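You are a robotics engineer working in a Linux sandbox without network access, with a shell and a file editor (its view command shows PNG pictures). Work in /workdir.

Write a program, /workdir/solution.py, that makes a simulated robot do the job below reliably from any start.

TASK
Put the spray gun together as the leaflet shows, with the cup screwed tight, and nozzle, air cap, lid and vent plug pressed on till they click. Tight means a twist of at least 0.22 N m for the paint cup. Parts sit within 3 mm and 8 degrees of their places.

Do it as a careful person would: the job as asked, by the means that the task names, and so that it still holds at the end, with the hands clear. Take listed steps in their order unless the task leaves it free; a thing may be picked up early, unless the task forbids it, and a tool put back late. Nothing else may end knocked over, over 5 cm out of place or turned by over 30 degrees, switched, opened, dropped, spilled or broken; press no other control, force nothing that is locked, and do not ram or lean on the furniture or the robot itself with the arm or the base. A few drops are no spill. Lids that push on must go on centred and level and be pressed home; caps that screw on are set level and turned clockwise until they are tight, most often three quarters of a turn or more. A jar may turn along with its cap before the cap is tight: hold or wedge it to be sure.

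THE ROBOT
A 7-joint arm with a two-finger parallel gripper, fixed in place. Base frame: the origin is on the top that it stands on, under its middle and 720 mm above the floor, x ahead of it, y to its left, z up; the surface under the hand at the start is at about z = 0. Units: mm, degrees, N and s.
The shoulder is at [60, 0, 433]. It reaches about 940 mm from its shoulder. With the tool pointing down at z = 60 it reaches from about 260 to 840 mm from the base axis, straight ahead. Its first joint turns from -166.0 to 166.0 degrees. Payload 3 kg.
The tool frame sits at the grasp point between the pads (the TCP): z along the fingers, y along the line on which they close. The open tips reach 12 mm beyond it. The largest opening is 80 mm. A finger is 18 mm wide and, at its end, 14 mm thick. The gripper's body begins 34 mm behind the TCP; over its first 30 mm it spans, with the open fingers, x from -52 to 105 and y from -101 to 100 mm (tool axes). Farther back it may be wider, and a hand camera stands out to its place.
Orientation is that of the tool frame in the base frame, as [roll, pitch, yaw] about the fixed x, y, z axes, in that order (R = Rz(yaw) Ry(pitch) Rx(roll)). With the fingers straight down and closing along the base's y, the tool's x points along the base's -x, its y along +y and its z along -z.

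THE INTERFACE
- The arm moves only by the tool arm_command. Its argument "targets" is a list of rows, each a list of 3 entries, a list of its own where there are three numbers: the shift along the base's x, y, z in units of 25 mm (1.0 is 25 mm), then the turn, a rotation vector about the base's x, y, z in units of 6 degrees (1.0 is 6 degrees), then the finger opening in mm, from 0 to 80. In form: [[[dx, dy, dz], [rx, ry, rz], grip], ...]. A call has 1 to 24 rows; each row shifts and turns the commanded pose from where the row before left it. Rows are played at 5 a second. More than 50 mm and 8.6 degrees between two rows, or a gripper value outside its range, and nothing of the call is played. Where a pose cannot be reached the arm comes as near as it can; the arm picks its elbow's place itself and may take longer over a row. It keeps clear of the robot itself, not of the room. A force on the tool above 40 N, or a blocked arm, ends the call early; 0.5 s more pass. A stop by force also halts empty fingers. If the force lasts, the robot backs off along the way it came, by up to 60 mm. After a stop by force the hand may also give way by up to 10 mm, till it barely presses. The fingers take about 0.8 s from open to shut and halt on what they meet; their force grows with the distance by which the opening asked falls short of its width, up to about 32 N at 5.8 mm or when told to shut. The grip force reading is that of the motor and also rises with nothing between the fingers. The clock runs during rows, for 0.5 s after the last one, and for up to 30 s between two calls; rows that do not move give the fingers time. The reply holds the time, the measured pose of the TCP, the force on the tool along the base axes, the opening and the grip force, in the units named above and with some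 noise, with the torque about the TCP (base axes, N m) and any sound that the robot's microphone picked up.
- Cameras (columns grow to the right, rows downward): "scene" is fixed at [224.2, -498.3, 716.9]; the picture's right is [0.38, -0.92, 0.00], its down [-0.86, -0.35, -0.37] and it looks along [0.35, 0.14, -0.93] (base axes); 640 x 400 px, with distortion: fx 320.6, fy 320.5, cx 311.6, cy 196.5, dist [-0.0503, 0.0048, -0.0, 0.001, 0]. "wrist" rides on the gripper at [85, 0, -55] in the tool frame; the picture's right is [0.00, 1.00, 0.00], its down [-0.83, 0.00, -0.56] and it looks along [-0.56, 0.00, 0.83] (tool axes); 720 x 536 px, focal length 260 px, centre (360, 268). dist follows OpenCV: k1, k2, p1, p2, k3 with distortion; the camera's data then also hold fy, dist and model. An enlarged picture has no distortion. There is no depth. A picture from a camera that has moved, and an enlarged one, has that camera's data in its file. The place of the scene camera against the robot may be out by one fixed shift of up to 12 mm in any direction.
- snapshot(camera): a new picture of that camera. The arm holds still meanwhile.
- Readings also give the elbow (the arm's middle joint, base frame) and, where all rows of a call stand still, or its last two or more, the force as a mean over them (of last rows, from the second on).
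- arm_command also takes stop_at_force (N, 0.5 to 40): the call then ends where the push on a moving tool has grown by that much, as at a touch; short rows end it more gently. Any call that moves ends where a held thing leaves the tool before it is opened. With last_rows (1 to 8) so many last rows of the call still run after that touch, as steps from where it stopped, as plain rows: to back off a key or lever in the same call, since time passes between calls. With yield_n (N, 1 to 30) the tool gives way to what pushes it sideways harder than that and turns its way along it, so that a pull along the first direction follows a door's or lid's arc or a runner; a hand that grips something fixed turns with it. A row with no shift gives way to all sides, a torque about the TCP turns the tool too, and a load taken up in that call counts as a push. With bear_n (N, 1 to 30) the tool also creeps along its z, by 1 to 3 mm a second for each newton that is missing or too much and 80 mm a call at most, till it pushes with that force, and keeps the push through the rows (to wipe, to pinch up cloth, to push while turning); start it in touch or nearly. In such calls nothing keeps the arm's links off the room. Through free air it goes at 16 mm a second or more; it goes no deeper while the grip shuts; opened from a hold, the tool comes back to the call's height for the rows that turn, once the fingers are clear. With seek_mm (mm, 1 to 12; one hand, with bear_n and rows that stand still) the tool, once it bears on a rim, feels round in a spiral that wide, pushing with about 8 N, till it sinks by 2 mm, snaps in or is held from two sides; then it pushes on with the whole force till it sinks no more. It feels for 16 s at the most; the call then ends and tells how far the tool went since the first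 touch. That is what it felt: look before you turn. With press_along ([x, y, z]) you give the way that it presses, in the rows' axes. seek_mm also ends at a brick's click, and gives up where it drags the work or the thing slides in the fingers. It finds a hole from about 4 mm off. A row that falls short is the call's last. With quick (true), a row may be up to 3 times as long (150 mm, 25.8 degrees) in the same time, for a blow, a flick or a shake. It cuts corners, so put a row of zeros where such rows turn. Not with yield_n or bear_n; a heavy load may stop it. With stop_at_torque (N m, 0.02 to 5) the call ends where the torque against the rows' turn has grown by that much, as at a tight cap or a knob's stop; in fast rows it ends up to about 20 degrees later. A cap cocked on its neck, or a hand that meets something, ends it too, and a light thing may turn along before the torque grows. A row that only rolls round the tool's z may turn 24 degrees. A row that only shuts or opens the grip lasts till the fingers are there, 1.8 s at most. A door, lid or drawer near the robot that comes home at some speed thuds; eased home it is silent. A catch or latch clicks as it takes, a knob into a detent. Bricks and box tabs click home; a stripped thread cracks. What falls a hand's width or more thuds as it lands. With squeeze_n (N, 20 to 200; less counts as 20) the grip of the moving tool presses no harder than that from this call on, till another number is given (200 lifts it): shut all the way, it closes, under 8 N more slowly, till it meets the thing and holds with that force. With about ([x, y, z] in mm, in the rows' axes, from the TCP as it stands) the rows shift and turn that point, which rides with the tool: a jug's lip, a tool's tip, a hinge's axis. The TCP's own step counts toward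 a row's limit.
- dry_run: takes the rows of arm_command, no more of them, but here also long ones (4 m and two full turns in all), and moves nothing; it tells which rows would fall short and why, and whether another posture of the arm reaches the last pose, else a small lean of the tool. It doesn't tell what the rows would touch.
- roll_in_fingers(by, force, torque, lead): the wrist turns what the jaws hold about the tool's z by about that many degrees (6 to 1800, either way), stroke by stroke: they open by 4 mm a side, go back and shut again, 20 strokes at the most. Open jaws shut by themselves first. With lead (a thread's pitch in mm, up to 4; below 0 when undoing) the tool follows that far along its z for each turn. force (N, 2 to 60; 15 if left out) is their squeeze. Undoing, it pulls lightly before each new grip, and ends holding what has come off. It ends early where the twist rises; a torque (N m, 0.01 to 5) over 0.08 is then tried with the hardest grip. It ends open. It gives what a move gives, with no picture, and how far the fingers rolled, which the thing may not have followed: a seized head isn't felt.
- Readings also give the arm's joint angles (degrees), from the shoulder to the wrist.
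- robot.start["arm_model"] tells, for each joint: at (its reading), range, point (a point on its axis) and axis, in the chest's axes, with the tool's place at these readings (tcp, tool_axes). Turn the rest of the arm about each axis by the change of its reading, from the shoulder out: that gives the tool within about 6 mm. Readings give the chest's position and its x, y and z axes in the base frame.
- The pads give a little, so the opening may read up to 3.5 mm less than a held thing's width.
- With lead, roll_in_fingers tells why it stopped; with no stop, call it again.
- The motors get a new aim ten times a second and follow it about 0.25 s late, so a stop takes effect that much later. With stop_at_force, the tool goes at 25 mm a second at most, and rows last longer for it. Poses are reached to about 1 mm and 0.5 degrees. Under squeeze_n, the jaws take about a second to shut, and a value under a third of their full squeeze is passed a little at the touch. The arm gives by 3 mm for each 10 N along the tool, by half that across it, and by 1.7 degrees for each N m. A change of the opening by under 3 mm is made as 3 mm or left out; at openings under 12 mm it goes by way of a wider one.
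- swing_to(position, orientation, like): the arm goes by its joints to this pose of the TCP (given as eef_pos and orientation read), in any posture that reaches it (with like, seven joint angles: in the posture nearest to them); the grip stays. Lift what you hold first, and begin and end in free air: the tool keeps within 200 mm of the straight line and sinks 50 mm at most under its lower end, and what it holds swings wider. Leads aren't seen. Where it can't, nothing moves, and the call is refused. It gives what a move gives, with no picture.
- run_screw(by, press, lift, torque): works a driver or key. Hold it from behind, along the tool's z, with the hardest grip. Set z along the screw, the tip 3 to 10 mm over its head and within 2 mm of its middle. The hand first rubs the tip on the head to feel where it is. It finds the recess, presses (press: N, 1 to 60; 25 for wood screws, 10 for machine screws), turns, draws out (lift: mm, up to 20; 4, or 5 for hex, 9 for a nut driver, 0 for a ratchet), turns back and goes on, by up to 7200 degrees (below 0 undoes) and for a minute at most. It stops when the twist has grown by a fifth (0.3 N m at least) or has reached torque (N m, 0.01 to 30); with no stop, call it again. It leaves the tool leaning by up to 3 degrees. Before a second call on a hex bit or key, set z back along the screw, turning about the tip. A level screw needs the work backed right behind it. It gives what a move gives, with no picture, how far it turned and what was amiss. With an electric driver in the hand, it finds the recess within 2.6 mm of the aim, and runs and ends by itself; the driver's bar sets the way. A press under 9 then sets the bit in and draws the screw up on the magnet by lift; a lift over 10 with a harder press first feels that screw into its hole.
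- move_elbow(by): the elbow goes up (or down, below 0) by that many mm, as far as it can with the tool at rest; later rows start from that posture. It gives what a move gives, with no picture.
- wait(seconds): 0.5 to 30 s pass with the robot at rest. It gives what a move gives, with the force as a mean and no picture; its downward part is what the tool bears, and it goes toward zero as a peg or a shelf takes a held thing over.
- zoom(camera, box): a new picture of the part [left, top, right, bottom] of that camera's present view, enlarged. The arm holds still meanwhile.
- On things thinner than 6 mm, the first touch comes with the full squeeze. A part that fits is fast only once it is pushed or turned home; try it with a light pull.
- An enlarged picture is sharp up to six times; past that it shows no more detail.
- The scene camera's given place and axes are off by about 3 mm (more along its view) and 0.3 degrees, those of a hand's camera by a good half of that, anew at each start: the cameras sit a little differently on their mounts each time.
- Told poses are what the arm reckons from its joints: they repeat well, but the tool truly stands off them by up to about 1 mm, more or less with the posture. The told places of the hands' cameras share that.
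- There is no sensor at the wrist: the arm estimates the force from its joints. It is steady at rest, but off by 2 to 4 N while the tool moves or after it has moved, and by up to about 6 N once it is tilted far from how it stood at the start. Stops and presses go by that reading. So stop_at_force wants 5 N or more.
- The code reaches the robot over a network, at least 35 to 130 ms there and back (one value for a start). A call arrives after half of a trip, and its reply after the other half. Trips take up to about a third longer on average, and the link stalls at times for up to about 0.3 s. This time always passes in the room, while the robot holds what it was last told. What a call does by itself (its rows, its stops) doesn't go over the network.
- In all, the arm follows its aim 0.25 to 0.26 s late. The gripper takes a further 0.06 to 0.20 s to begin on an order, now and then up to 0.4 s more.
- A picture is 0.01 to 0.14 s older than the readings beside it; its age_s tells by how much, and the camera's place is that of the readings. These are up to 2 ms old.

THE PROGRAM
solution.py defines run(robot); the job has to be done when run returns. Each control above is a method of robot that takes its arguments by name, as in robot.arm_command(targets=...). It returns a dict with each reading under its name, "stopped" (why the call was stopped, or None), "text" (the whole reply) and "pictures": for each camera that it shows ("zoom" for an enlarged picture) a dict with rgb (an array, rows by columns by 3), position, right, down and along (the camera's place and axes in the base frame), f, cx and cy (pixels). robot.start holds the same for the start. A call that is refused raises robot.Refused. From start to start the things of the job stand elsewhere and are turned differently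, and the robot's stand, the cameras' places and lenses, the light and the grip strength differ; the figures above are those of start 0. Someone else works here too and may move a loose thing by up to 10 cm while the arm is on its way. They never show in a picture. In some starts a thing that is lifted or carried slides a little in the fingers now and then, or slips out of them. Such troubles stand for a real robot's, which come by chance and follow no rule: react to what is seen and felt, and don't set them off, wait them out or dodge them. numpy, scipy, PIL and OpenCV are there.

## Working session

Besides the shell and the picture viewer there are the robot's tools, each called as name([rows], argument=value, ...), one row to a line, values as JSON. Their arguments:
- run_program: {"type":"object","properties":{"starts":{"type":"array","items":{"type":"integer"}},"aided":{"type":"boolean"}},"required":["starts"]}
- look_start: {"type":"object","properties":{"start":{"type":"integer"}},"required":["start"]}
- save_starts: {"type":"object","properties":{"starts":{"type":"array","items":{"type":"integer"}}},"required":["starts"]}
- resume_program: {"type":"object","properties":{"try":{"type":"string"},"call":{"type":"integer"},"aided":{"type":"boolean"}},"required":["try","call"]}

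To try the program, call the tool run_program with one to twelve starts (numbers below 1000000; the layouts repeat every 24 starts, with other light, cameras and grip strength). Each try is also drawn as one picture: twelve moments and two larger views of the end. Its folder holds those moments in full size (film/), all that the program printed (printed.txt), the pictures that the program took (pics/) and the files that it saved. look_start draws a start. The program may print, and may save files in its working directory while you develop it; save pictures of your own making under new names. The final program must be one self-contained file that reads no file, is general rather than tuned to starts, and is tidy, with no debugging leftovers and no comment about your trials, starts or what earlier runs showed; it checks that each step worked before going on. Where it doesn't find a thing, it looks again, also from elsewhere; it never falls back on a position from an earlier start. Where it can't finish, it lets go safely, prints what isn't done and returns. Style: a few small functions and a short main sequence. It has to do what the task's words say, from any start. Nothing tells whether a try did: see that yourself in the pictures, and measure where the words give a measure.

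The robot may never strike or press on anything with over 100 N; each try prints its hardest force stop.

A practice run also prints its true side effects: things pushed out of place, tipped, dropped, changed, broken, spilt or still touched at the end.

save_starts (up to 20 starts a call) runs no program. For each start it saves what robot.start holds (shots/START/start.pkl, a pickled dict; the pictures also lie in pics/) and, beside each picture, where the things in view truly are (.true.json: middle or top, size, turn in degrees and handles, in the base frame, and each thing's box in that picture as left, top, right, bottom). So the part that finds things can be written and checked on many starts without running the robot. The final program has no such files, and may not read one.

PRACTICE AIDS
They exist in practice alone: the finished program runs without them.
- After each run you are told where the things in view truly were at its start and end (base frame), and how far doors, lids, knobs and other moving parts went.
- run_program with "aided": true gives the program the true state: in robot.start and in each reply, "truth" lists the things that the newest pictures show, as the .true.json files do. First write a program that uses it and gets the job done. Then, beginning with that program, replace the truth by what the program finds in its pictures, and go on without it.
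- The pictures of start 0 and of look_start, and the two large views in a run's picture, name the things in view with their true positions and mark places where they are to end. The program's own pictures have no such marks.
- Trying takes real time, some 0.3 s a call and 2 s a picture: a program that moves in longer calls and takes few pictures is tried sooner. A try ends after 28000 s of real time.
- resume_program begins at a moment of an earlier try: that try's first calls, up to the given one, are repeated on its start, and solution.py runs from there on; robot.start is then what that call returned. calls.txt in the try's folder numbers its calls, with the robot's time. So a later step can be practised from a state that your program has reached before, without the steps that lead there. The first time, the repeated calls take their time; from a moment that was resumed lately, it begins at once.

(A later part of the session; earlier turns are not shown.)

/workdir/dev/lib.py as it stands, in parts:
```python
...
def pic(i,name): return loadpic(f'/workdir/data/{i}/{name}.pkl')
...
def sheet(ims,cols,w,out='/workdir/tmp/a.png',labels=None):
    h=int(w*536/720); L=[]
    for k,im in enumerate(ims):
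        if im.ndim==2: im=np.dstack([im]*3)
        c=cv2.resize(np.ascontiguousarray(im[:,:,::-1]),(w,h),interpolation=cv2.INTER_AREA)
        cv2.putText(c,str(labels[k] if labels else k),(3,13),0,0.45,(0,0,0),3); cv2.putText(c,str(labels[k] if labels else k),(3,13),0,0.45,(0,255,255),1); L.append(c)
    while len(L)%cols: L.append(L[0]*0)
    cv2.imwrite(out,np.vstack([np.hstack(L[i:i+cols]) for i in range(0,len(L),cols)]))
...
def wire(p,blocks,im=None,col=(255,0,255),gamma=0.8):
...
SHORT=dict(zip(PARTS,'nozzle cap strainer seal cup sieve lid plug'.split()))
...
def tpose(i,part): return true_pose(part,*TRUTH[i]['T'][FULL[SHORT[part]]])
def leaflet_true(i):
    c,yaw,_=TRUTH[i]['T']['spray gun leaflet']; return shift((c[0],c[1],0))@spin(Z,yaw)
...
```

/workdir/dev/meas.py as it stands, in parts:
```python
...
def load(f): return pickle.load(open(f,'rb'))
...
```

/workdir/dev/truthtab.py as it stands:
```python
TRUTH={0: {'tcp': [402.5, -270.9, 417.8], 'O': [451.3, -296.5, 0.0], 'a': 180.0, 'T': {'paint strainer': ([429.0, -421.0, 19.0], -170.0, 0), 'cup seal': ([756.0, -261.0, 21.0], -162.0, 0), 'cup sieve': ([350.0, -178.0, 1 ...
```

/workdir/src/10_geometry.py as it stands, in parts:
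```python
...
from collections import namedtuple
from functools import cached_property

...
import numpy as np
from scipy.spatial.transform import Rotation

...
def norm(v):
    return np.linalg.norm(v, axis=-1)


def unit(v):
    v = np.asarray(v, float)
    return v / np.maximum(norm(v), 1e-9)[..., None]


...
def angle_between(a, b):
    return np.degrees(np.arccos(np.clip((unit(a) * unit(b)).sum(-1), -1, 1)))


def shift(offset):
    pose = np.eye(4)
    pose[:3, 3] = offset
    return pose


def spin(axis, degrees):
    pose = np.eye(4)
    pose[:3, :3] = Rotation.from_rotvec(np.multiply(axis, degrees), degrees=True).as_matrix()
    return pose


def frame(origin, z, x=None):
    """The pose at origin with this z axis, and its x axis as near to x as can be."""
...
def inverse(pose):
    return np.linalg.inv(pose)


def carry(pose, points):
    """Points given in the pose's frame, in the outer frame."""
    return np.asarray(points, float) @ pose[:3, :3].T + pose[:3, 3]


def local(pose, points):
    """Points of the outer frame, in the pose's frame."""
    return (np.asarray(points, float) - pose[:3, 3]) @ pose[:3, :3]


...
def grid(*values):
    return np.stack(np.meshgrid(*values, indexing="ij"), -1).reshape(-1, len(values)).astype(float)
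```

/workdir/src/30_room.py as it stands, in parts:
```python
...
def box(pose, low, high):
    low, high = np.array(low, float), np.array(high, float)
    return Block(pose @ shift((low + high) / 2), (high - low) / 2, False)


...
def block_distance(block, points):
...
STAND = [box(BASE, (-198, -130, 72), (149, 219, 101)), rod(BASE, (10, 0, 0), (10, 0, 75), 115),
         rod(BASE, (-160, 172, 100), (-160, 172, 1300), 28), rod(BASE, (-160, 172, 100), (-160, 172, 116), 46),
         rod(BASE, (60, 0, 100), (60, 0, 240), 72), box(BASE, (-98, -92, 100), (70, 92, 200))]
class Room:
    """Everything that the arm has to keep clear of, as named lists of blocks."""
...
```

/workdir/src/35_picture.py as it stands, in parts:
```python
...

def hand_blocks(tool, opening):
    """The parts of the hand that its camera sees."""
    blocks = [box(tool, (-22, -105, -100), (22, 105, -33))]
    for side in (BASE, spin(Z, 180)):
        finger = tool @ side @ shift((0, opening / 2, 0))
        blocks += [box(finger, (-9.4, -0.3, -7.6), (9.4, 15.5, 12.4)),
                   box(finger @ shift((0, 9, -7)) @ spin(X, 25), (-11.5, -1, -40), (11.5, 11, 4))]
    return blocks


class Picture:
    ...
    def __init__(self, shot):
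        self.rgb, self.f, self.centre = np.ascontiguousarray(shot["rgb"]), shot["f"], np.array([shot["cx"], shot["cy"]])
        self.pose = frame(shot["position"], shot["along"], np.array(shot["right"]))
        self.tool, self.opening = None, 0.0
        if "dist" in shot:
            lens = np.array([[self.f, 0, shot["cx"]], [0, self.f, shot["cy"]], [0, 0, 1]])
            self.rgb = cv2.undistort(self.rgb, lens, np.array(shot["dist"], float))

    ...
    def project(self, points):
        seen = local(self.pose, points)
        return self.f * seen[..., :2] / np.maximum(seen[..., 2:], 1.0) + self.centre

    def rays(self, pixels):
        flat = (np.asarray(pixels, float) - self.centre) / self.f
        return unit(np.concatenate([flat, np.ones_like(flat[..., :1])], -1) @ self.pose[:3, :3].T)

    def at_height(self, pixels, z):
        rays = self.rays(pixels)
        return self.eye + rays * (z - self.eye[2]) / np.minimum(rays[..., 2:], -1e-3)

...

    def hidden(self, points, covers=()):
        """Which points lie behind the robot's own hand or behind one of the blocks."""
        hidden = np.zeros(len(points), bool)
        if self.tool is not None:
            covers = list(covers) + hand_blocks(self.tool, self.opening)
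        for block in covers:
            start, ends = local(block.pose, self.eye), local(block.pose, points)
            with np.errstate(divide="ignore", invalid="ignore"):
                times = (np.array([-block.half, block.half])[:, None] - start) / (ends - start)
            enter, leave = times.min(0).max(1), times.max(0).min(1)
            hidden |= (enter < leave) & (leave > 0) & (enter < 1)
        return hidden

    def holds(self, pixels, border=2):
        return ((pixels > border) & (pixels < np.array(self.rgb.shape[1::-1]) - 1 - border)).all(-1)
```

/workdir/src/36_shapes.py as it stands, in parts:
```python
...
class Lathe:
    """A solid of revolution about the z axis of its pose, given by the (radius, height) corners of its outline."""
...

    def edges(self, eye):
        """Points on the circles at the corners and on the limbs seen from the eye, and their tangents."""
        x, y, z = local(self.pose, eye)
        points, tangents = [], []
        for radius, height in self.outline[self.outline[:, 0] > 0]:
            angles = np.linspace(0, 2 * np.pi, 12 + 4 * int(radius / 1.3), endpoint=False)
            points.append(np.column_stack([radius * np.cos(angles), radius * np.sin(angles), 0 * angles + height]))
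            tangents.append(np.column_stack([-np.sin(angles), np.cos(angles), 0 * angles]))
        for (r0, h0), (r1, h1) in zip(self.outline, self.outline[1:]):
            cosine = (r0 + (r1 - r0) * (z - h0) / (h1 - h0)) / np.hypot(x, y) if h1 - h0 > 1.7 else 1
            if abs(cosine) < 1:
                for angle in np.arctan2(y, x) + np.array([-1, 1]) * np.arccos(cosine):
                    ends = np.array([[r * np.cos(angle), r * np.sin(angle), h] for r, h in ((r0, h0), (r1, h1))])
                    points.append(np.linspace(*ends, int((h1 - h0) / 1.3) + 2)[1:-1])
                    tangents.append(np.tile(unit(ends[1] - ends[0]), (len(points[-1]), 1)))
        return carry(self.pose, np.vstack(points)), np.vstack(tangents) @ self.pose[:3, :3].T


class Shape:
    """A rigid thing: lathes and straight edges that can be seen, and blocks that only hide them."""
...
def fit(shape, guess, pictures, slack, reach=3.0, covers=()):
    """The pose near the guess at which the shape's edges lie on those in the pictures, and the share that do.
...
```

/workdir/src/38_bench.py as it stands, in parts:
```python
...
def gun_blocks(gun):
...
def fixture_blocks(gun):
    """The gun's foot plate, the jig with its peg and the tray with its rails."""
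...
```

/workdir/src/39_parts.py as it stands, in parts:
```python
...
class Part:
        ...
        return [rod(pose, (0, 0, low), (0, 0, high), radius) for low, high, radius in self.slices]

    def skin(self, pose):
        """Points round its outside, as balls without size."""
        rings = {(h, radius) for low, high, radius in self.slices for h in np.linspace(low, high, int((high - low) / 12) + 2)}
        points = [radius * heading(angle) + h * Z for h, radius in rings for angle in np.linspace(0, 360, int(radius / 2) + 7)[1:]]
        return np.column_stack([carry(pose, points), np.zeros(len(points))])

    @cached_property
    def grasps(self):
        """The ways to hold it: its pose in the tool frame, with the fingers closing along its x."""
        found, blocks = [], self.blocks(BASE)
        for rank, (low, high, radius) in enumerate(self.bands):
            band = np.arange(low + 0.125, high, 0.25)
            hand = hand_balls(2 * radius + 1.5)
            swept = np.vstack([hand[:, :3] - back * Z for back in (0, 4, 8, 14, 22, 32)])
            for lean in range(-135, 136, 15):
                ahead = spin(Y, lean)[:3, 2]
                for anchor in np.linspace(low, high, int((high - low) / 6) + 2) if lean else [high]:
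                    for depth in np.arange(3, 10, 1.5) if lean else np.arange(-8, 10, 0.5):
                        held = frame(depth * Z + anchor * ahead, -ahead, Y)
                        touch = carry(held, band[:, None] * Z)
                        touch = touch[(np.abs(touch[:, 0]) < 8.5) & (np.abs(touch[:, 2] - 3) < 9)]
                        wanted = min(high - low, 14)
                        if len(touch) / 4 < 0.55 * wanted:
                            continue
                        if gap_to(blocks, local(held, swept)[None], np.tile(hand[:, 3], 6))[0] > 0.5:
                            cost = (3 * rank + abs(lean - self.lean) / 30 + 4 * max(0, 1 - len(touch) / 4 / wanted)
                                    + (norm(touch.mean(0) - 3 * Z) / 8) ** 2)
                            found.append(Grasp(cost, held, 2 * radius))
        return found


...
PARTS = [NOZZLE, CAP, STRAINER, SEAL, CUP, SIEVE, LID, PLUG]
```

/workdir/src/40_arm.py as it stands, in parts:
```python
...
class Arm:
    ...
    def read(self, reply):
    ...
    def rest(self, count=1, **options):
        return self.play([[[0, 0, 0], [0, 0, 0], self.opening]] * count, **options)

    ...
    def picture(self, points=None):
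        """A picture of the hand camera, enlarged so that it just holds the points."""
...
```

View /workdir/tmp/a.png

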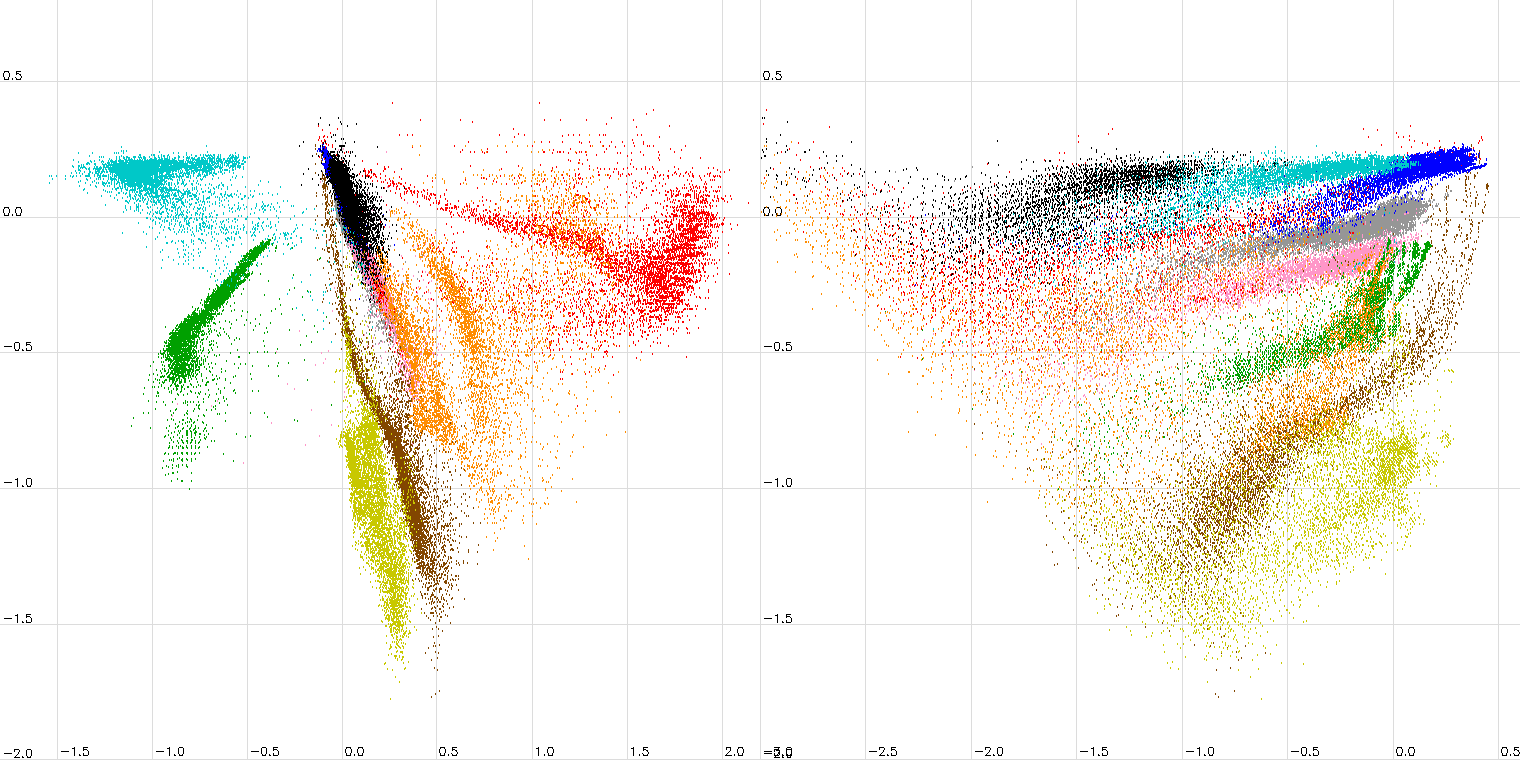

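```bash
cd /workdir; export OMP_NUM_THREADS=1 OPENBLAS_NUM_THREADS=1
python3 - <<'E'
s=open('/workdir/src/35_picture.py').read()
s=s.replace('''        self.tool, self.opening = None, 0.0
''','''        self.tool, self.opening, self.table_colour = None, 0.0, TABLE_COLOUR
''')
s=s.replace('''def hand_blocks''','''TABLE_COLOUR = np.array([192.0, 176.0, 136.0])


def hand_blocks''')
s=s.replace('''    def hidden(self''','''    def likeness(self, rules, shrink=1.0):
        """How well each pixel obeys all rules, from -1 to 1; a rule weighs its redness, blueness, lightness and 1."""
        small = cv2.resize(cv2.GaussianBlur(self.rgb, (0, 0), 0.7), None, fx=1 / shrink, fy=1 / shrink, interpolation=cv2.INTER_AREA)
        red, green, blue = np.moveaxis(np.log((small + 8.0) / (self.table_colour + 8.0)), 2, 0)
        tones = np.dstack([red - green, blue - green, green, np.ones_like(green)])
        return np.clip((tones @ np.transpose(rules)).min(2), -1, 1).astype(np.float32)

    def seen_from(self, pose):
        """The same picture, with its camera given in the frame of this pose."""
        other = copy(self)
        other.pose, other.tool = inverse(pose) @ self.pose, inverse(pose) @ self.tool
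        return other

    def hidden(self''')
open('/workdir/src/35_picture.py','w').write(s)
s=open('/workdir/src/10_geometry.py').read()
s=s.replace('from functools','from copy import copy\nfrom functools').replace('from scipy.spatial.transform','from scipy.spatial import ConvexHull\nfrom scipy.spatial.transform')
open('/workdir/src/10_geometry.py','w').write(s)
s=open('/workdir/src/36_shapes.py').read()
s=s.replace('''    def edges(self, eye):
        """Points on the circles''','''    def surface(self, spacing):
        """Points all over it."""
        rings = np.vstack([np.linspace(a, b, int(norm(b - a) / spacing) + 2) for a, b in zip(self.outline, self.outline[1:])])
        angles = [np.linspace(0, 2 * np.pi, int(2 * np.pi * radius / spacing) + 2) for radius, _ in rings]
        return carry(self.pose, np.vstack([np.column_stack([radius * np.cos(a), radius * np.sin(a), 0 * a + height])
                                           for (radius, height), a in zip(rings, angles)]))

    def edges(self, eye):
        """Points on the circles''')
open('/workdir/src/36_shapes.py','w').write(s)
s=open('/workdir/src/39_parts.py').read()
s=s.replace('''    @cached_property
    def grasps''','''    @cached_property
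    def rests(self):
        """Its poses at rest on a level surface through the origin, with its middle on the z axis."""
        rows, columns = np.nonzero(self.shape.lathes[0].section)
        weight = np.array([0, np.average(rows, weights=columns) * Lathe.CELL + self.shape.lathes[0].low])
        corners = np.array([(side * radius, h) for radius, h in self.outline for side in (-1, 1)]
                           + [(side * 16, 35) for side in (-1, 1) if len(self.rolls) == 2])
        hull, poses = ConvexHull(corners), []
        for ends, (*down, offset) in zip(corners[hull.simplices], hull.equations):
            along = (ends - weight) @ unit(ends[1] - ends[0])
            if down[0] > -1e-6 and along[1] - along[0] > 4 and along[0] < 1.5 and along[1] > -1.5:
                axis = np.array([down[0], 0, -down[1]])
                pose = frame(-offset * Z - axis * [1, 0, 0] * self.length / 2, axis, Y)
                if all(angle_between(axis, other[:3, 2]) > 5 for other in poses):
                    poses.append(pose)
        return poses

    @cached_property
    def grasps''')
open('/workdir/src/39_parts.py','w').write(s)
E
cat > src/45_finding.py <<'E'
# ---------------------------------------------------------------- finding things in pictures

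# For each thing, rules that its colour obeys, as weights of (redness, blueness, lightness, 1) against the table.
COLOURS = {
    "gun": [(-3, 3, 0, -2.2), (0, 6, 0, -2.2)],
    "leaflet": [(0, 16, -2.5, -1.2), (0, 0, 4, 3.6)],
    "nozzle": [(0, -8, 1.8, -3.0), (-16, -8, 0, -0.2), (7, 1.8, 0, 1.0)],
    "air cap": [(4, 2, 0, -3.2)],
    "strainer": [(0, -6, 1.3, -2.6), (-9, -3, 0, -0.9), (6, 0, 0, 1.2)],
    "seal": [(-8, 0, 0, -1.6), (3.3, -10, 0, 0.6)],
    "cup": [(0, 18, -3.5, -1.3), (0, 0, 3, 2.7), (6, 0, 0, 2.0)],
    "sieve": [(16, 2.4, 1.2, -3.3), (16, 8, 0, -0.2), (-4, 0, 0, 6.0)],
    "lid": [(0, 9, -2, -1.6), (0, 0, -4, -2.2), (5, 0, 0, 1.7), (-5, 0, 0, 2.2)],
    "vent plug": [(-8, 0, 0, -2.0), (-3.3, 10, 0, -0.4), (0, -8, 0, 3.6)]}
Sighting = namedtuple("Sighting", "score pose")


def match_outline(likeness, pixels):
    """Slide the area that the pixels fill over a likeness map; gives the best agreement and the shift to it."""
    rim, slide = 3, 9
    corner = pixels.min(0).round().astype(int) - rim
    spots = pixels.round().astype(int) - corner
    inside = np.zeros(spots.max(0)[::-1] + rim + 1, np.uint8)
    inside[spots[:, 1], spots[:, 0]] = 1
    inside = cv2.morphologyEx(inside, cv2.MORPH_CLOSE, np.ones((2, 2), np.uint8), anchor=(0, 0))
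    around = cv2.dilate(inside, np.ones((2 * rim - 1, 2 * rim - 1), np.uint8)) - inside
    template = (0.55 * inside / inside.sum() - 0.45 * around / around.sum()).astype(np.float32)
    move = np.array([[1, 0, slide - corner[0]], [0, 1, slide - corner[1]]], float)
    window = cv2.warpAffine(likeness, move, np.array(inside.shape[::-1]) + 2 * slide)
    _, best, _, where = cv2.minMaxLoc(cv2.matchTemplate(window, template, cv2.TM_CCORR))
    return best, np.array(where) - slide


def colour_matches(picture, name, cloud, size, poses, height_at, free, shrink):
    """Lay a thing in the given poses over the patches of its colour; for each patch, its best sightings.

    cloud is its coloured surface, size its rough radius; height_at gives the height of what it would rest on.
    """
    likeness = picture.likeness(COLOURS[name], shrink)
    likeness *= cv2.resize(free.astype(np.float32), likeness.shape[::-1], interpolation=cv2.INTER_AREA)
    patches = cv2.GaussianBlur(np.maximum(likeness, 0), (0, 0), 6)
    rows, columns = np.nonzero((patches == cv2.dilate(patches, np.ones((15, 15)))) & (patches > 0.07))
    found = []
    for k in np.argsort(-patches[rows, columns])[:7]:
        patch, matches = (np.array([columns[k], rows[k]]) + 0.5) * shrink - 0.5, []
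        for pose in poses:
            points = carry(pose, cloud)
            middle = points.mean(0)
            offset = picture.at_height(patch, height_at(patch, middle[2]) + middle[2]) - middle
            if not 3 < picture.f * size / norm(offset + middle - picture.eye) / shrink < 40:
                break
            score, slid = match_outline(likeness, (picture.project(points + offset) + 0.5) / shrink - 0.5)
            pixel = patch + slid * shrink
            offset = picture.at_height(pixel, height_at(pixel, middle[2]) + middle[2]) - middle
            matches.append(Sighting(score, shift(offset) @ pose))
        found.append(sorted(matches, key=lambda match: -match.score)[:5])
    return sorted((matches for matches in found if matches), key=lambda matches: -matches[0].score)


def pixel_grid(picture, step=4):
    columns, rows = np.meshgrid(*(np.arange(step / 2, size, step) for size in picture.rgb.shape[1::-1]))
    return np.dstack([columns, rows])


def gun_sightings(picture):
    """The places and headings at which the gun may stand in a picture, the likeliest first."""
    handle = carry(shift((-56, 0, 120)) @ spin(Y, 14), grid(np.arange(-13, 14, 2), (-10, 0, 10), np.arange(-90, 0, 2)))
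    cloud = np.vstack([lathe.surface(2.0) for lathe in GUN.lathes] + [handle])
    cloud = cloud[(cloud[:, 0] > -78) & (cloud[:, 0] < 38) & (cloud[:, 2] < 147)]
    pixels = pixel_grid(picture)
    free = picture.rays(pixels)[..., 2] < -0.25
    shrink = max(1.0, picture.f / norm(picture.at_height(np.array(picture.rgb.shape[1::-1]) / 2, 110) - picture.eye) / 0.5)
    poses = [spin(Z, angle) for angle in range(0, 360, 10)]
    return colour_matches(picture, "gun", cloud, 30, poses, lambda pixel, height: 0.0, free, shrink)


def confirmed(matches, shape, picture, slack, reach, covers=()):
    """The sighting that does best when its colour match is joined by a fit of its edges."""
    fitted = [(match.score, *fit(shape, match.pose, [picture], slack, reach, covers))
              for match in matches if match.score > matches[0].score - 0.15]
    return max((Sighting((score + share) / 2, pose) for score, pose, share in fitted), key=lambda seen: seen.score)


def part_sightings(picture, part, bench, covers):
    """The poses in which a part may lie on the bench in a picture, the likeliest first."""
    pixels = pixel_grid(picture)
    points = picture.at_height(pixels, 3.0).reshape(-1, 3)
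    free = (bench.on_table(points) & ~picture.hidden(points, covers)).reshape(pixels.shape[:2])
    if not free.any():
        return []
    size = (part.radius ** 2 * part.length / 2) ** (1 / 3)
    shrink = max(1.0, picture.f * size / np.median(norm(points[free.ravel()] - picture.eye)) / 11)
    cloud = part.shape.lathes[0].surface(size / 16)
    poses = [spin(Z, angle) @ rest for rest in part.rests for angle in range(0, 360 if abs(rest[2, 2]) < 0.99 else 1, 15)]

    def height_at(pixel, middle):
        return next(z for z in (26, 18, 5, 0) if bench.height_under(picture.at_height(pixel, z + middle)) >= z)

    found = colour_matches(picture, part.name, cloud, size, poses, height_at, free, shrink)
    found = [confirmed(matches, part.shape, picture, (3, 3, 0.5, 2, 2, 8), 0.3 * size, covers)
             for matches in found[:3] if matches[0].score > 0.3]
    return sorted(found, key=lambda seen: -seen.score)


LEAFLET_SLOPE = spin(X, -27)
LEAFLET = Shape(lines=carry(LEAFLET_SLOPE, [[(-210, 0, 4), (0, 0, 4)], [(0, 0, 4), (210, 0, 4)], [(-210, 0, 5), (-210, 0, 290)],
                                            [(210, 0, 5), (210, 0, 290)], [(-210, 0, 297), (210, 0, 297)]]))


def find_leaflet(picture, gun):
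    """The pose of the middle of the leaflet's foot, from its white edges against the table, and how well they match."""
    likeness = picture.likeness(COLOURS["leaflet"])
    edge = np.vstack([grid(np.linspace(-200, 200, 24), [0], [4]), grid([-210, 210], [0], np.linspace(15, 150, 8))])
    inward = np.where(edge[:, 2:] < 5, Z, -np.sign(edge[:, :1]) * X)
    points = carry(LEAFLET_SLOPE, np.array([edge + 6 * inward, edge - 7 * inward]))
    spots = grid(np.arange(-200, 201, 6), np.arange(60, 330, 4), [0])
    best = Sighting(-1.0, gun)
    for angle in range(-24, 25, 2):
        placed = carry(gun, spots[:, None, None] + carry(spin(Z, angle), points))
        pixels = picture.project(placed).reshape(len(spots), -1, 2).astype(np.float32)
        inside, outside = np.split(cv2.remap(likeness, pixels, None, cv2.INTER_LINEAR), 2, axis=1)
        scores = (inside - outside).mean(1) / 2
        if scores.max() > best.score:
            best = Sighting(scores.max(), gun @ shift(spots[scores.argmax()]) @ spin(Z, angle))
    return best


E
python3 - <<'E'
s=open('/workdir/src/38_bench.py').read()
s+='''class Bench:
    """The gun and the fixed things round it."""

    def __init__(self, room, gun):
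        self.gun = gun
        self.fixtures = fixture_blocks(gun)
        room.things.update(gun=gun_blocks(gun), fixtures=self.fixtures, wall=[box(gun, (-2000, 435, 0), (2000, 900, 2000))])

    def on_table(self, points):
        p = local(self.gun, points)
        return (np.abs(p[..., 0] - 10) < 670) & (p[..., 1] > -395) & (p[..., 1] < 430)

    def height_under(self, point):
        """The height of the table, or of the fixture on it, at a point."""
        tops = [block.pose[2, 3] + block.half[2] for block in self.fixtures
                if block_distance(block, [(point[0], point[1], block.pose[2, 3])])[0] < 0]
        return max(tops, default=0.0) + 0.5


def leaflet_blocks(foot):
    return [box(foot @ spin(X, -27), (-216, -5, -5), (216, 25, 303)), box(foot, (-216, 120, 0), (216, 205, 255)),
            box(foot, (-216, 60, 0), (216, 130, 125))]


'''
open('/workdir/src/38_bench.py','w').write(s)
E
cat >> dev/lib.py <<'E'
def table_colour(p,G):
    px=p.project(carry(G,grid(np.arange(-450,450,15),np.arange(-280,120,15),[0]))); px=px[p.holds(px)].astype(int); return np.median(p.rgb[px[:,1],px[:,0]],0)
_tc={}
def cpic(i,name):
    p=pic(i,name); p.pose=p.tool@MOUNTS[i][0]
    if i not in _tc: _tc[i]=table_colour(pic(i,'survey0'),MOUNTS[i][1])
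    p.table_colour=_tc[i]; return p
E
cat > tmp/t2.py <<'E'
exec(open('/workdir/dev/lib.py').read())
for p in PARTS: print(p.name,[(round(angle_between(r[:3,2],Z)),round(p.middle(r)[2],1)) for r in p.rests])
ims=[];L={}
for i in range(24):
    G=MOUNTS[i][1]; p=cpic(i,'survey0'); t=time.time(); s,F=find_leaflet(p,G); L[i]=F
    e=''
    if 'spray gun leaflet' in TRUTH[i]['T']: D=inverse(leaflet_true(i))@F; e='%s %.0f'%(D[:2,3].round(),np.degrees(np.arctan2(D[1,0],D[0,0])))
    print(i,'%.2f'%s,local(G,F[:3,3])[:2].round(),e,end=' | ')
    ims.append(wire(p,leaflet_blocks(F)[:1]))
pickle.dump(L,open('/workdir/data/leaflets.pkl','wb')); print(time.time()-t)
sheet(ims,6,320)
E
python3 tmp/t2.py
```

```text
nozzle [(90, np.float64(9.4)), (0, np.float64(12.9)), (137, np.float64(10.6)), (57, np.float64(10.6))]
air cap [(0, np.float64(17.5)), (180, np.float64(17.5)), (90, np.float64(17.2))]
strainer [(180, np.float64(18.8)), (0, np.float64(18.8)), (97, np.float64(7.8))]
seal [(0, np.float64(2.2)), (90, np.float64(14.5)), (180, np.float64(2.2))]
cup [(90, np.float64(25.1)), (180, np.float64(41.0)), (72, np.float64(26.4)), (0, np.float64(41.0))]
sieve [(65, np.float64(21.6)), (0, np.float64(15.9)), (180, np.float64(15.9)), (150, np.float64(16.0))]
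lid [(0, np.float64(18.0)), (180, np.float64(18.0)), (127, np.float64(17.7))]
vent plug [(90, np.float64(7.8)), (180, np.float64(9.9)), (0, np.float64(9.9)), (58, np.float64(7.7))]
0 0.84 [ 46. 172.] [ -3. -94.] 0 | 1 0.98 [ 46. 160.]  | 2 0.70 [-68. 232.]  | 3 0.89 [-92. 224.]  | 4 0.62 [ 22. 192.] [ 26. -99.] -1 | 5 0.92 [ 34. 204.] [ -1. -98.] -0 | 6 0.80 [-80. 208.] [ -3. -99.] -1 | 7 0.80 [ 40. 188.] [   1. -100.] -0 | 8 0.94 [ -8. 200.] [  0. -97.] -1 | 9 0.78 [-44. 176.]  | 10 0.92 [-50. 136.] [ -2. -94.] 1 | 11 0.93 [ 52. 196.] [ -1. -98.] -1 | 12 0.97 [-122.  172.]  | 13 0.87 [-62. 192.]  | 14 0.79 [-50. 212.] [  1. -97.] -0 | 15 0.72 [-86. 196.] [  -1. -100.] 0 | 16 0.77 [-32. 188.]  | 17 0.97 [112. 144.]  | 18 0.93 [-56. 160.] [ -2. -99.] -0 | 19 0.66 [ -8. 220.]  | 20 0.82 [ 40. 204.]  | 21 0.92 [-26. 176.] [ -0. -95.] 1 | 22 0.84 [-68. 204.]  | 23 0.65 [-86. 200.]  | 0.4580206871032715
```

View /workdir/tmp/a.png

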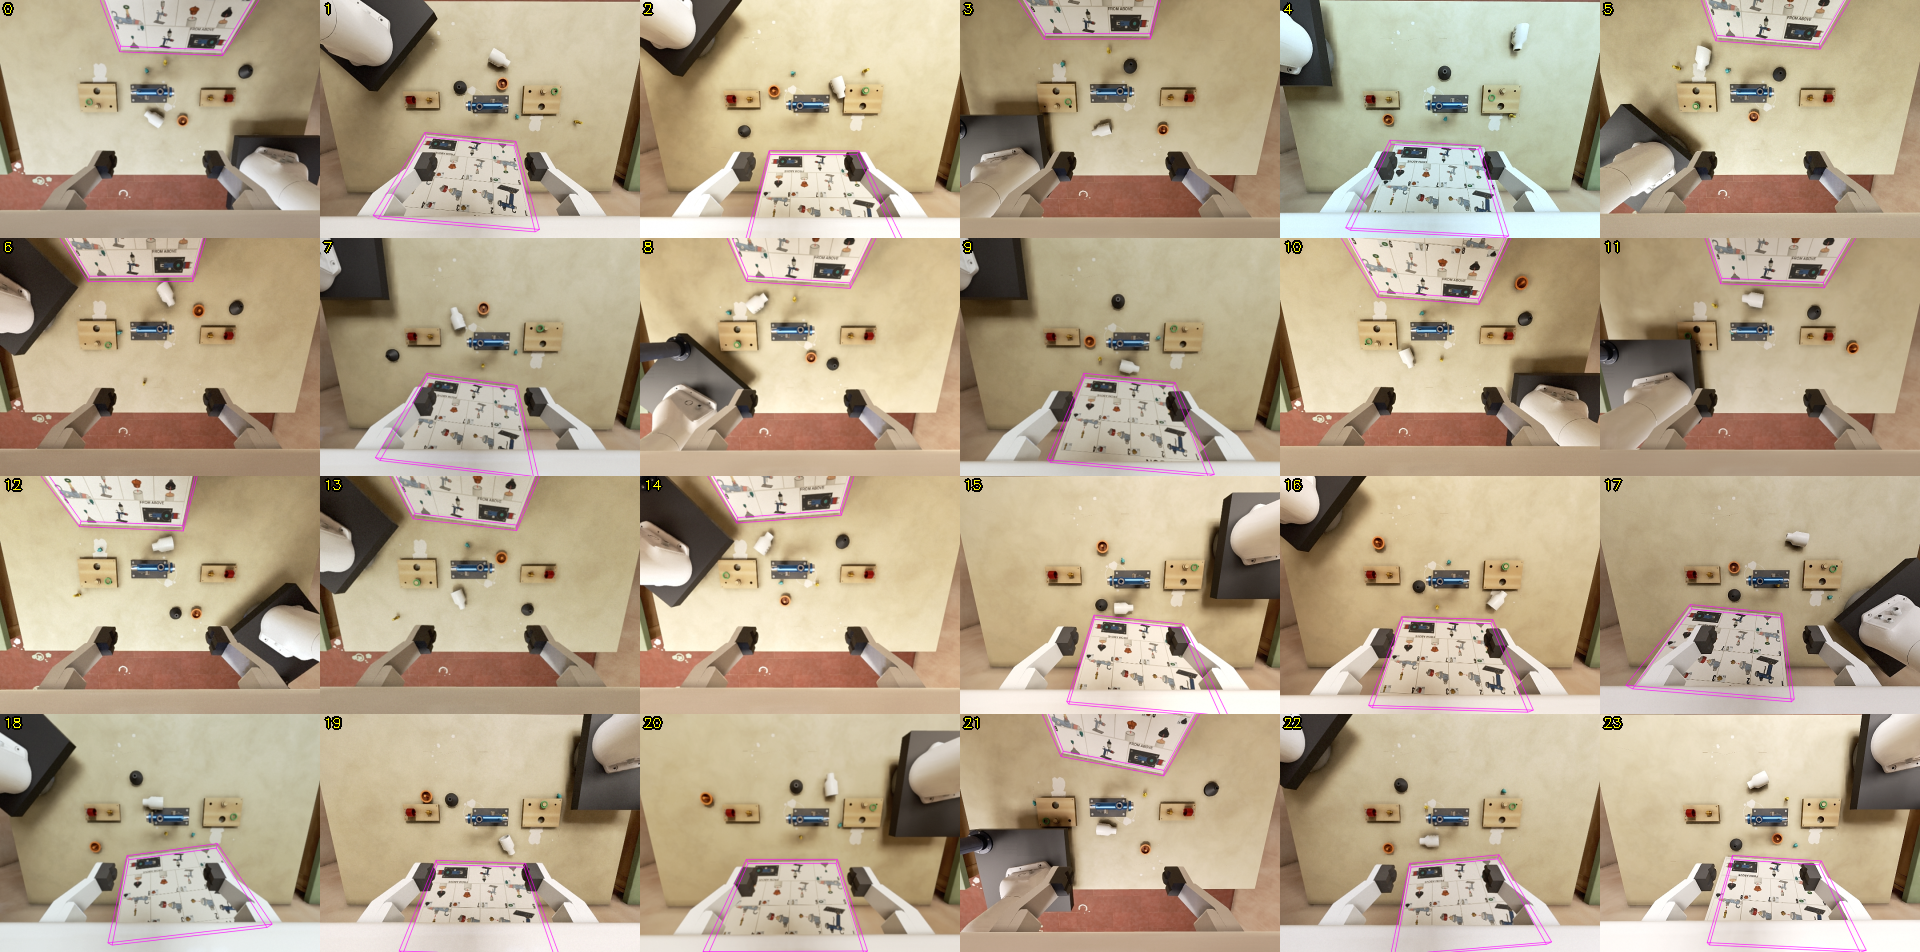

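```bash
cd /workdir; export OMP_NUM_THREADS=1 OPENBLAS_NUM_THREADS=1
cat >> dev/lib.py <<'E'
if os.path.exists('/workdir/data/leaflets.pkl'): LEAF=pickle.load(open('/workdir/data/leaflets.pkl','rb'))
E
cat > tmp/t3.py <<'E'
exec(open('/workdir/dev/lib.py').read())
R={}
for i in map(int,sys.argv[2:]):
    G=MOUNTS[i][1]; bench=Bench(Room((0,0,2000)),G); cov=gun_blocks(G)+leaflet_blocks(LEAF[i])+STAND
    for part in PARTS:
        T=tpose(i,part); c=part.middle(T); n=SHORT[part]
        for name in (['survey00','survey01'] if sys.argv[1]=='s' else [n+'0',n+'1']):
            if not os.path.exists(f'/workdir/data/{i}/{name}.pkl'): continue
            p=cpic(i,name); vis=p.holds(p.project(c),12) and not p.hidden(c[None],cov)[0]
            t=time.time(); S=part_sightings(p,part,bench,cov); t=time.time()-t
            good=[s for s in S if norm(part.middle(s.pose)-c)<7]; bad=[s for s in S if norm(part.middle(s.pose)-c)>30]
            ang=angle_between(good[0].pose[:3,2],T[:3,2]) if good else 0
            if part is SEAL: ang=min(ang,180-ang)
            R.setdefault(n,[]).append((i,name[-2:],vis,good[0].score if good else 0,ang,bad[0].score if bad else 0,t))
for n,r in R.items():
    g=np.array([x[3] for x in r if x[2]]); b=np.array([x[5] for x in r])
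    print(n,'true',np.percentile(g,[0,10,50]),'false',np.percentile(b,[50,90,100]),'t %.1f'%np.mean([x[6] for x in r]),[(x[0],x[1],round(float(x[3]),2),round(x[4]),round(float(x[5]),2)) for x in r if (x[2] and (x[3]<0.55 or x[4]>12 or x[5]>x[3]-0.05))])
E
python3 tmp/t3.py s $(seq 0 23) > tmp/o1 2>&1 & python3 tmp/t3.py c $(seq 0 23) > tmp/o2 2>&1; wait; cat tmp/o1 tmp/o2
```

```text
nozzle true [0.56 0.63 0.66] false [0.41 0.45 0.5 ] t 0.3 [(0, '01', 0.65, 47, 0.41), (8, '01', 0.66, 47, 0.43), (9, '01', 0.56, 147, 0.45), (13, '01', 0.63, 148, 0.0), (14, '01', 0.64, 47, 0.41), (18, '01', 0.65, 47, 0.38), (20, '01', 0.63, 47, 0.43)]
cap true [0.   0.   0.29] false [0. 0. 0.] t 0.2 [(0, '01', 0.58, 71, 0.0), (1, '01', 0.0, 0, 0.0), (2, '01', 0.0, 0, 0.0), (3, '01', 0.6, 90, 0.0), (4, '01', 0.59, 92, 0.0), (5, '01', 0.59, 91, 0.0), (6, '01', 0.0, 0, 0.0), (7, '01', 0.0, 0, 0.0), (8, '01', 0.0, 0, 0.0), (9, '01', 0.0, 0, 0.0), (10, '01', 0.6, 90, 0.0), (11, '01', 0.58, 72, 0.0), (12, '01', 0.59, 73, 0.0), (13, '01', 0.58, 77, 0.0), (14, '01', 0.59, 72, 0.0), (15, '01', 0.0, 0, 0.0), (16, '01', 0.0, 0, 0.0), (17, '01', 0.0, 0, 0.0), (18, '01', 0.0, 0, 0.0), (19, '01', 0.0, 0, 0.0), (20, '01', 0.59, 85, 0.0), (21, '01', 0.6, 72, 0.0), (22, '01', 0.0, 0, 0.0), (23, '01', 0.61, 71, 0.0)]
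strainer true [0.   0.48 0.62] false [0. 0. 0.] t 0.2 [(6, '00', 0.49, 0, 0.0), (6, '01', 0.47, 0, 0.0), (10, '00', 0.53, 1, 0.0), (10, '01', 0.49, 0, 0.0), (13, '00', 0.54, 1, 0.0), (17, '00', 0.0, 0, 0.0), (17, '01', 0.0, 0, 0.0), (18, '00', 0.5, 1, 0.0), (18, '01', 0.48, 1, 0.0), (20, '00', 0.5, 2, 0.0), (20, '01', 0.54, 2, 0.0)]
seal true [0.   0.   0.75] false [0. 0. 0.] t 0.2 [(1, '00', 0.0, 0, 0.0), (15, '00', 0.0, 0, 0.0), (16, '00', 0.0, 0, 0.0), (18, '00', 0.0, 0, 0.0)]
cup true [0.   0.66 0.73] false [0.14 0.49 0.52] t 0.8 [(4, '00', 0.0, 0, 0.47)]
sieve true [0.   0.67 0.84] false [0.17 0.41 0.42] t 0.4 [(0, '01', 0.72, 150, 0.33), (5, '00', 0.67, 151, 0.0), (5, '01', 0.65, 150, 0.41), (7, '01', 0.69, 177, 0.37), (8, '00', 0.69, 154, 0.0), (8, '01', 0.69, 153, 0.37), (14, '00', 0.0, 0, 0.0), (14, '01', 0.55, 151, 0.35), (15, '00', 0.67, 150, 0.0), (15, '01', 0.68, 150, 0.41)]
lid true [0.67 0.76 0.79] false [0.3  0.33 0.34] t 0.6 []
plug true [0.59 0.74 0.8 ] false [0. 0. 0.] t 0.2 [(2, '00', 0.84, 91, 0.0), (2, '01', 0.86, 91, 0.0), (9, '00', 0.73, 88, 0.0), (16, '00', 0.78, 91, 0.0), (16, '01', 0.77, 90, 0.0), (21, '00', 0.59, 92, 0.0)]
nozzle true [0.67 0.7  0.76] false [0. 0. 0.] t 0.3 []
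cap true [0.   0.   0.72] false [0. 0. 0.] t 0.3 [(0, 'p1', 0.0, 0, 0.0), (2, 'p1', 0.0, 0, 0.0), (4, 'p1', 0.56, 87, 0.0), (8, 'p1', 0.0, 0, 0.0), (9, 'p1', 0.0, 0, 0.0), (10, 'p1', 0.0, 0, 0.0), (12, 'p1', 0.0, 0, 0.0), (16, 'p1', 0.59, 85, 0.0), (17, 'p1', 0.0, 0, 0.0), (19, 'p1', 0.0, 0, 0.0), (20, 'p1', 0.0, 0, 0.0), (23, 'p1', 0.36, 14, 0.0)]
strainer true [0.   0.66 0.75] false [0. 0. 0.] t 0.2 [(17, 'r0', 0.0, 0, 0.0)]
seal true [0. 0. 0.] false [0. 0. 0.] t 0.3 [(0, 'l0', 0.0, 0, 0.0), (1, 'l0', 0.0, 0, 0.0), (1, 'l1', 0.34, 87, 0.0), (2, 'l0', 0.0, 0, 0.0), (2, 'l1', 0.0, 0, 0.0), (3, 'l0', 0.0, 0, 0.0), (3, 'l1', 0.0, 0, 0.0), (4, 'l1', 0.0, 0, 0.0), (5, 'l0', 0.0, 0, 0.0), (5, 'l1', 0.0, 0, 0.0), (6, 'l0', 0.0, 0, 0.0), (6, 'l1', 0.0, 0, 0.0), (7, 'l0', 0.0, 0, 0.0), (7, 'l1', 0.0, 0, 0.0), (8, 'l0', 0.0, 0, 0.0), (8, 'l1', 0.0, 0, 0.0), (9, 'l0', 0.0, 0, 0.0), (9, 'l1', 0.0, 0, 0.0), (10, 'l0', 0.0, 0, 0.0), (10, 'l1', 0.0, 0, 0.0), (11, 'l0', 0.0, 0, 0.0), (11, 'l1', 0.0, 0, 0.0), (12, 'l1', 0.0, 0, 0.0), (13, 'l0', 0.0, 0, 0.0), (13, 'l1', 0.0, 0, 0.0), (14, 'l0', 0.0, 0, 0.0), (15, 'l0', 0.0, 0, 0.0), (15, 'l1', 0.32, 88, 0.0), (16, 'l0', 0.0, 0, 0.0), (16, 'l1', 0.0, 0, 0.0), (17, 'l0', 0.0, 0, 0.0), (18, 'l0', 0.0, 0, 0.0), (18, 'l1', 0.37, 87, 0.0), (19, 'l0', 0.0, 0, 0.0), (19, 'l1', 0.0, 0, 0.0), (20, 'l0', 0.0, 0, 0.0), (21, 'l1', 0.0, 0, 0.0), (22, 'l0', 0.0, 0, 0.0), (22, 'l1', 0.0, 0, 0.0), (23, 'l0', 0.0, 0, 0.0), (23, 'l1', 0.0, 0, 0.0)]
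cup true [0.57 0.66 0.72] false [0.   0.34 0.48] t 0.5 []
sieve true [0.   0.59 0.86] false [0. 0. 0.] t 0.4 [(0, 'e0', 0.63, 151, 0.0), (2, 'e0', 0.64, 150, 0.0), (3, 'e0', 0.59, 150, 0.0), (5, 'e0', 0.62, 150, 0.0), (7, 'e0', 0.65, 151, 0.0), (9, 'e0', 0.65, 151, 0.0), (11, 'e0', 0.65, 151, 0.0), (12, 'e0', 0.64, 149, 0.0), (14, 'e0', 0.64, 150, 0.0), (14, 'e1', 0.0, 0, 0.0), (15, 'e0', 0.53, 150, 0.0), (16, 'e0', 0.64, 151, 0.0), (17, 'e0', 0.66, 151, 0.0), (19, 'e0', 0.62, 151, 0.0), (19, 'e1', 0.47, 150, 0.0), (20, 'e0', 0.59, 150, 0.0), (21, 'e0', 0.57, 150, 0.0)]
lid true [0.74 0.8  0.83] false [0.   0.   0.35] t 0.3 []
plug true [0.75 0.82 0.85] false [0. 0. 0.] t 0.2 [(2, 'g0', 0.88, 90, 0.0), (2, 'g1', 0.86, 90, 0.0), (9, 'g0', 0.82, 90, 0.0), (9, 'g1', 0.85, 90, 0.0), (16, 'g0', 0.86, 90, 0.0), (16, 'g1', 0.87, 89, 0.0), (21, 'g0', 0.84, 90, 0.0), (21, 'g1', 0.85, 90, 0.0)]
```

```bash
cd /workdir; export OMP_NUM_THREADS=1 OPENBLAS_NUM_THREADS=1
python3 - <<'E'
s=open('/workdir/src/45_finding.py').read()
s=s.replace("rim, slide = 3, 9","rim, slide = 3, 12")
s=s.replace("size = (part.radius ** 2 * part.length / 2) ** (1 / 3)","size = 0.75 * np.hypot(part.radius, part.length / 2)")
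s=s.replace("""    cloud = part.shape.lathes[0].surface(size / 16)
""","""    cloud = part.shape.lathes[0].surface(size / 16)
    cloud = cloud[cloud[:, 2] < 22.1] if part is CAP else cloud
""")
s=s.replace("""        found.append(sorted(matches, key=lambda match: -match.score)[:5])
""","""        found.append(sorted(matches, key=lambda match: -match.score))
""")
s=s.replace("""    fitted = [(match.score, *fit(shape, match.pose, [picture], slack, reach, covers))
              for match in matches if match.score > matches[0].score - 0.15]
""","""    tried = []
    for match in matches:
        if match.score > matches[0].score - 0.15 and len(tried) < 9 and not any(alike(match.pose, other.pose) for other in tried):
            tried.append(match)
    fitted = [(match.score, *fit(shape, match.pose, [picture], slack, reach, covers)) for match in tried]
""")
s=s.replace('''def confirmed(''','''def alike(one, other):
    return (abs(one[2, 2] - other[2, 2]) < 0.01 and angle_between(one[:3, 0], other[:3, 0]) < 40)


def confirmed(''')
s=s.replace("""    likeness = picture.likeness(COLOURS["leaflet"])
""","""    pixels = pixel_grid(picture)
    free = ~picture.hidden(picture.at_height(pixels, 0.0).reshape(-1, 3)).reshape(pixels.shape[:2])
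    likeness = picture.likeness(COLOURS["leaflet"]) * cv2.resize(free.astype(np.float32), picture.rgb.shape[1::-1])
""")
open('/workdir/src/45_finding.py','w').write(s)
s=open('/workdir/tmp/t3.py').read()
s=s.replace("if part is SEAL: ang","if part is PLUG and i in(2,9,16,21): ang=abs(ang-90) if good else 0\n            if part is SEAL: ang")
open('/workdir/tmp/t3.py','w').write(s)
E
python3 tmp/t3.py s $(seq 0 23) > tmp/o1 2>&1 & python3 tmp/t3.py c $(seq 0 23) > tmp/o2 2>&1; wait; cat tmp/o1 tmp/o2 | cut -c1-500
cat > tmp/v1.py <<'E'
exec(open('/workdir/dev/lib.py').read())
ims=[]
for i,n,k in [(4,'survey00','cup'),(14,'survey00','sieve'),(14,'sieve1','sieve'),(17,'strainer0','strainer')]:
    p=cpic(i,n); ims+=[p.rgb,((p.likeness(COLOURS[k])+1)*127).astype(np.uint8)]
sheet(ims,4,400)
E
python3 tmp/v1.py
```

```text
nozzle true [0.59 0.64 0.69] false [0.41 0.46 0.51] t 0.4 [(9, '01', 0.59, 47, 0.45), (18, '01', 0.65, 47, 0.4)]
cap true [0.69 0.7  0.73] false [0. 0. 0.] t 0.2 []
strainer true [0.   0.47 0.61] false [0. 0. 0.] t 0.1 [(6, '00', 0.48, 0, 0.0), (6, '01', 0.46, 0, 0.0), (7, '00', 0.54, 2, 0.0), (7, '01', 0.54, 179, 0.0), (9, '00', 0.55, 3, 0.0), (10, '00', 0.52, 1, 0.0), (10, '01', 0.48, 0, 0.0), (13, '00', 0.52, 1, 0.0), (17, '00', 0.0, 0, 0.0), (17, '01', 0.0, 0, 0.0), (18, '00', 0.49, 1, 0.0), (18, '01', 0.47, 1, 0.0), (20, '00', 0.47, 2, 0.0), (20, '01', 0.53, 2, 0.0)]
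seal true [0.   0.21 0.78] false [0. 0. 0.] t 0.2 [(1, '00', 0.0, 0, 0.0), (15, '00', 0.0, 0, 0.0), (18, '00', 0.0, 0, 0.0)]
cup true [0.49 0.66 0.74] false [0.3  0.5  0.52] t 0.7 [(4, '00', 0.49, 21, 0.47)]
sieve true [0.53 0.75 0.86] false [0.17 0.41 0.43] t 0.5 [(14, '00', 0.53, 64, 0.0), (14, '01', 0.58, 151, 0.35)]
lid true [0.68 0.76 0.8 ] false [0.3  0.33 0.34] t 0.7 []
plug true [0.59 0.75 0.79] false [0. 0. 0.] t 0.2 []
nozzle true [0.67 0.69 0.76] false [0. 0. 0.] t 0.4 []
cap true [0.   0.54 0.76] false [0. 0. 0.] t 0.3 [(8, 'p1', 0.37, 90, 0.0), (9, 'p1', 0.0, 0, 0.0), (10, 'p1', 0.54, 0, 0.0), (15, 'p1', 0.45, 8, 0.0), (20, 'p1', 0.51, 0, 0.0), (23, 'p1', 0.53, 2, 0.0)]
strainer true [0.   0.64 0.72] false [0. 0. 0.] t 0.2 [(17, 'r0', 0.0, 0, 0.0)]
seal true [0.  0.  0.8] false [0. 0. 0.] t 0.2 [(1, 'l0', 0.0, 0, 0.0), (1, 'l1', 0.0, 0, 0.0), (15, 'l0', 0.0, 0, 0.0), (15, 'l1', 0.0, 0, 0.0), (18, 'l0', 0.0, 0, 0.0), (18, 'l1', 0.0, 0, 0.0)]
cup true [0.54 0.64 0.71] false [0.   0.3  0.48] t 0.4 [(21, 'p1', 0.54, 20, 0.0)]
sieve true [0.   0.78 0.87] false [0. 0. 0.] t 0.5 [(14, 'e1', 0.0, 0, 0.0)]
lid true [0.74 0.8  0.83] false [0.   0.   0.34] t 0.3 []
plug true [0.74 0.8  0.85] false [0. 0. 0.] t 0.2 []
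```

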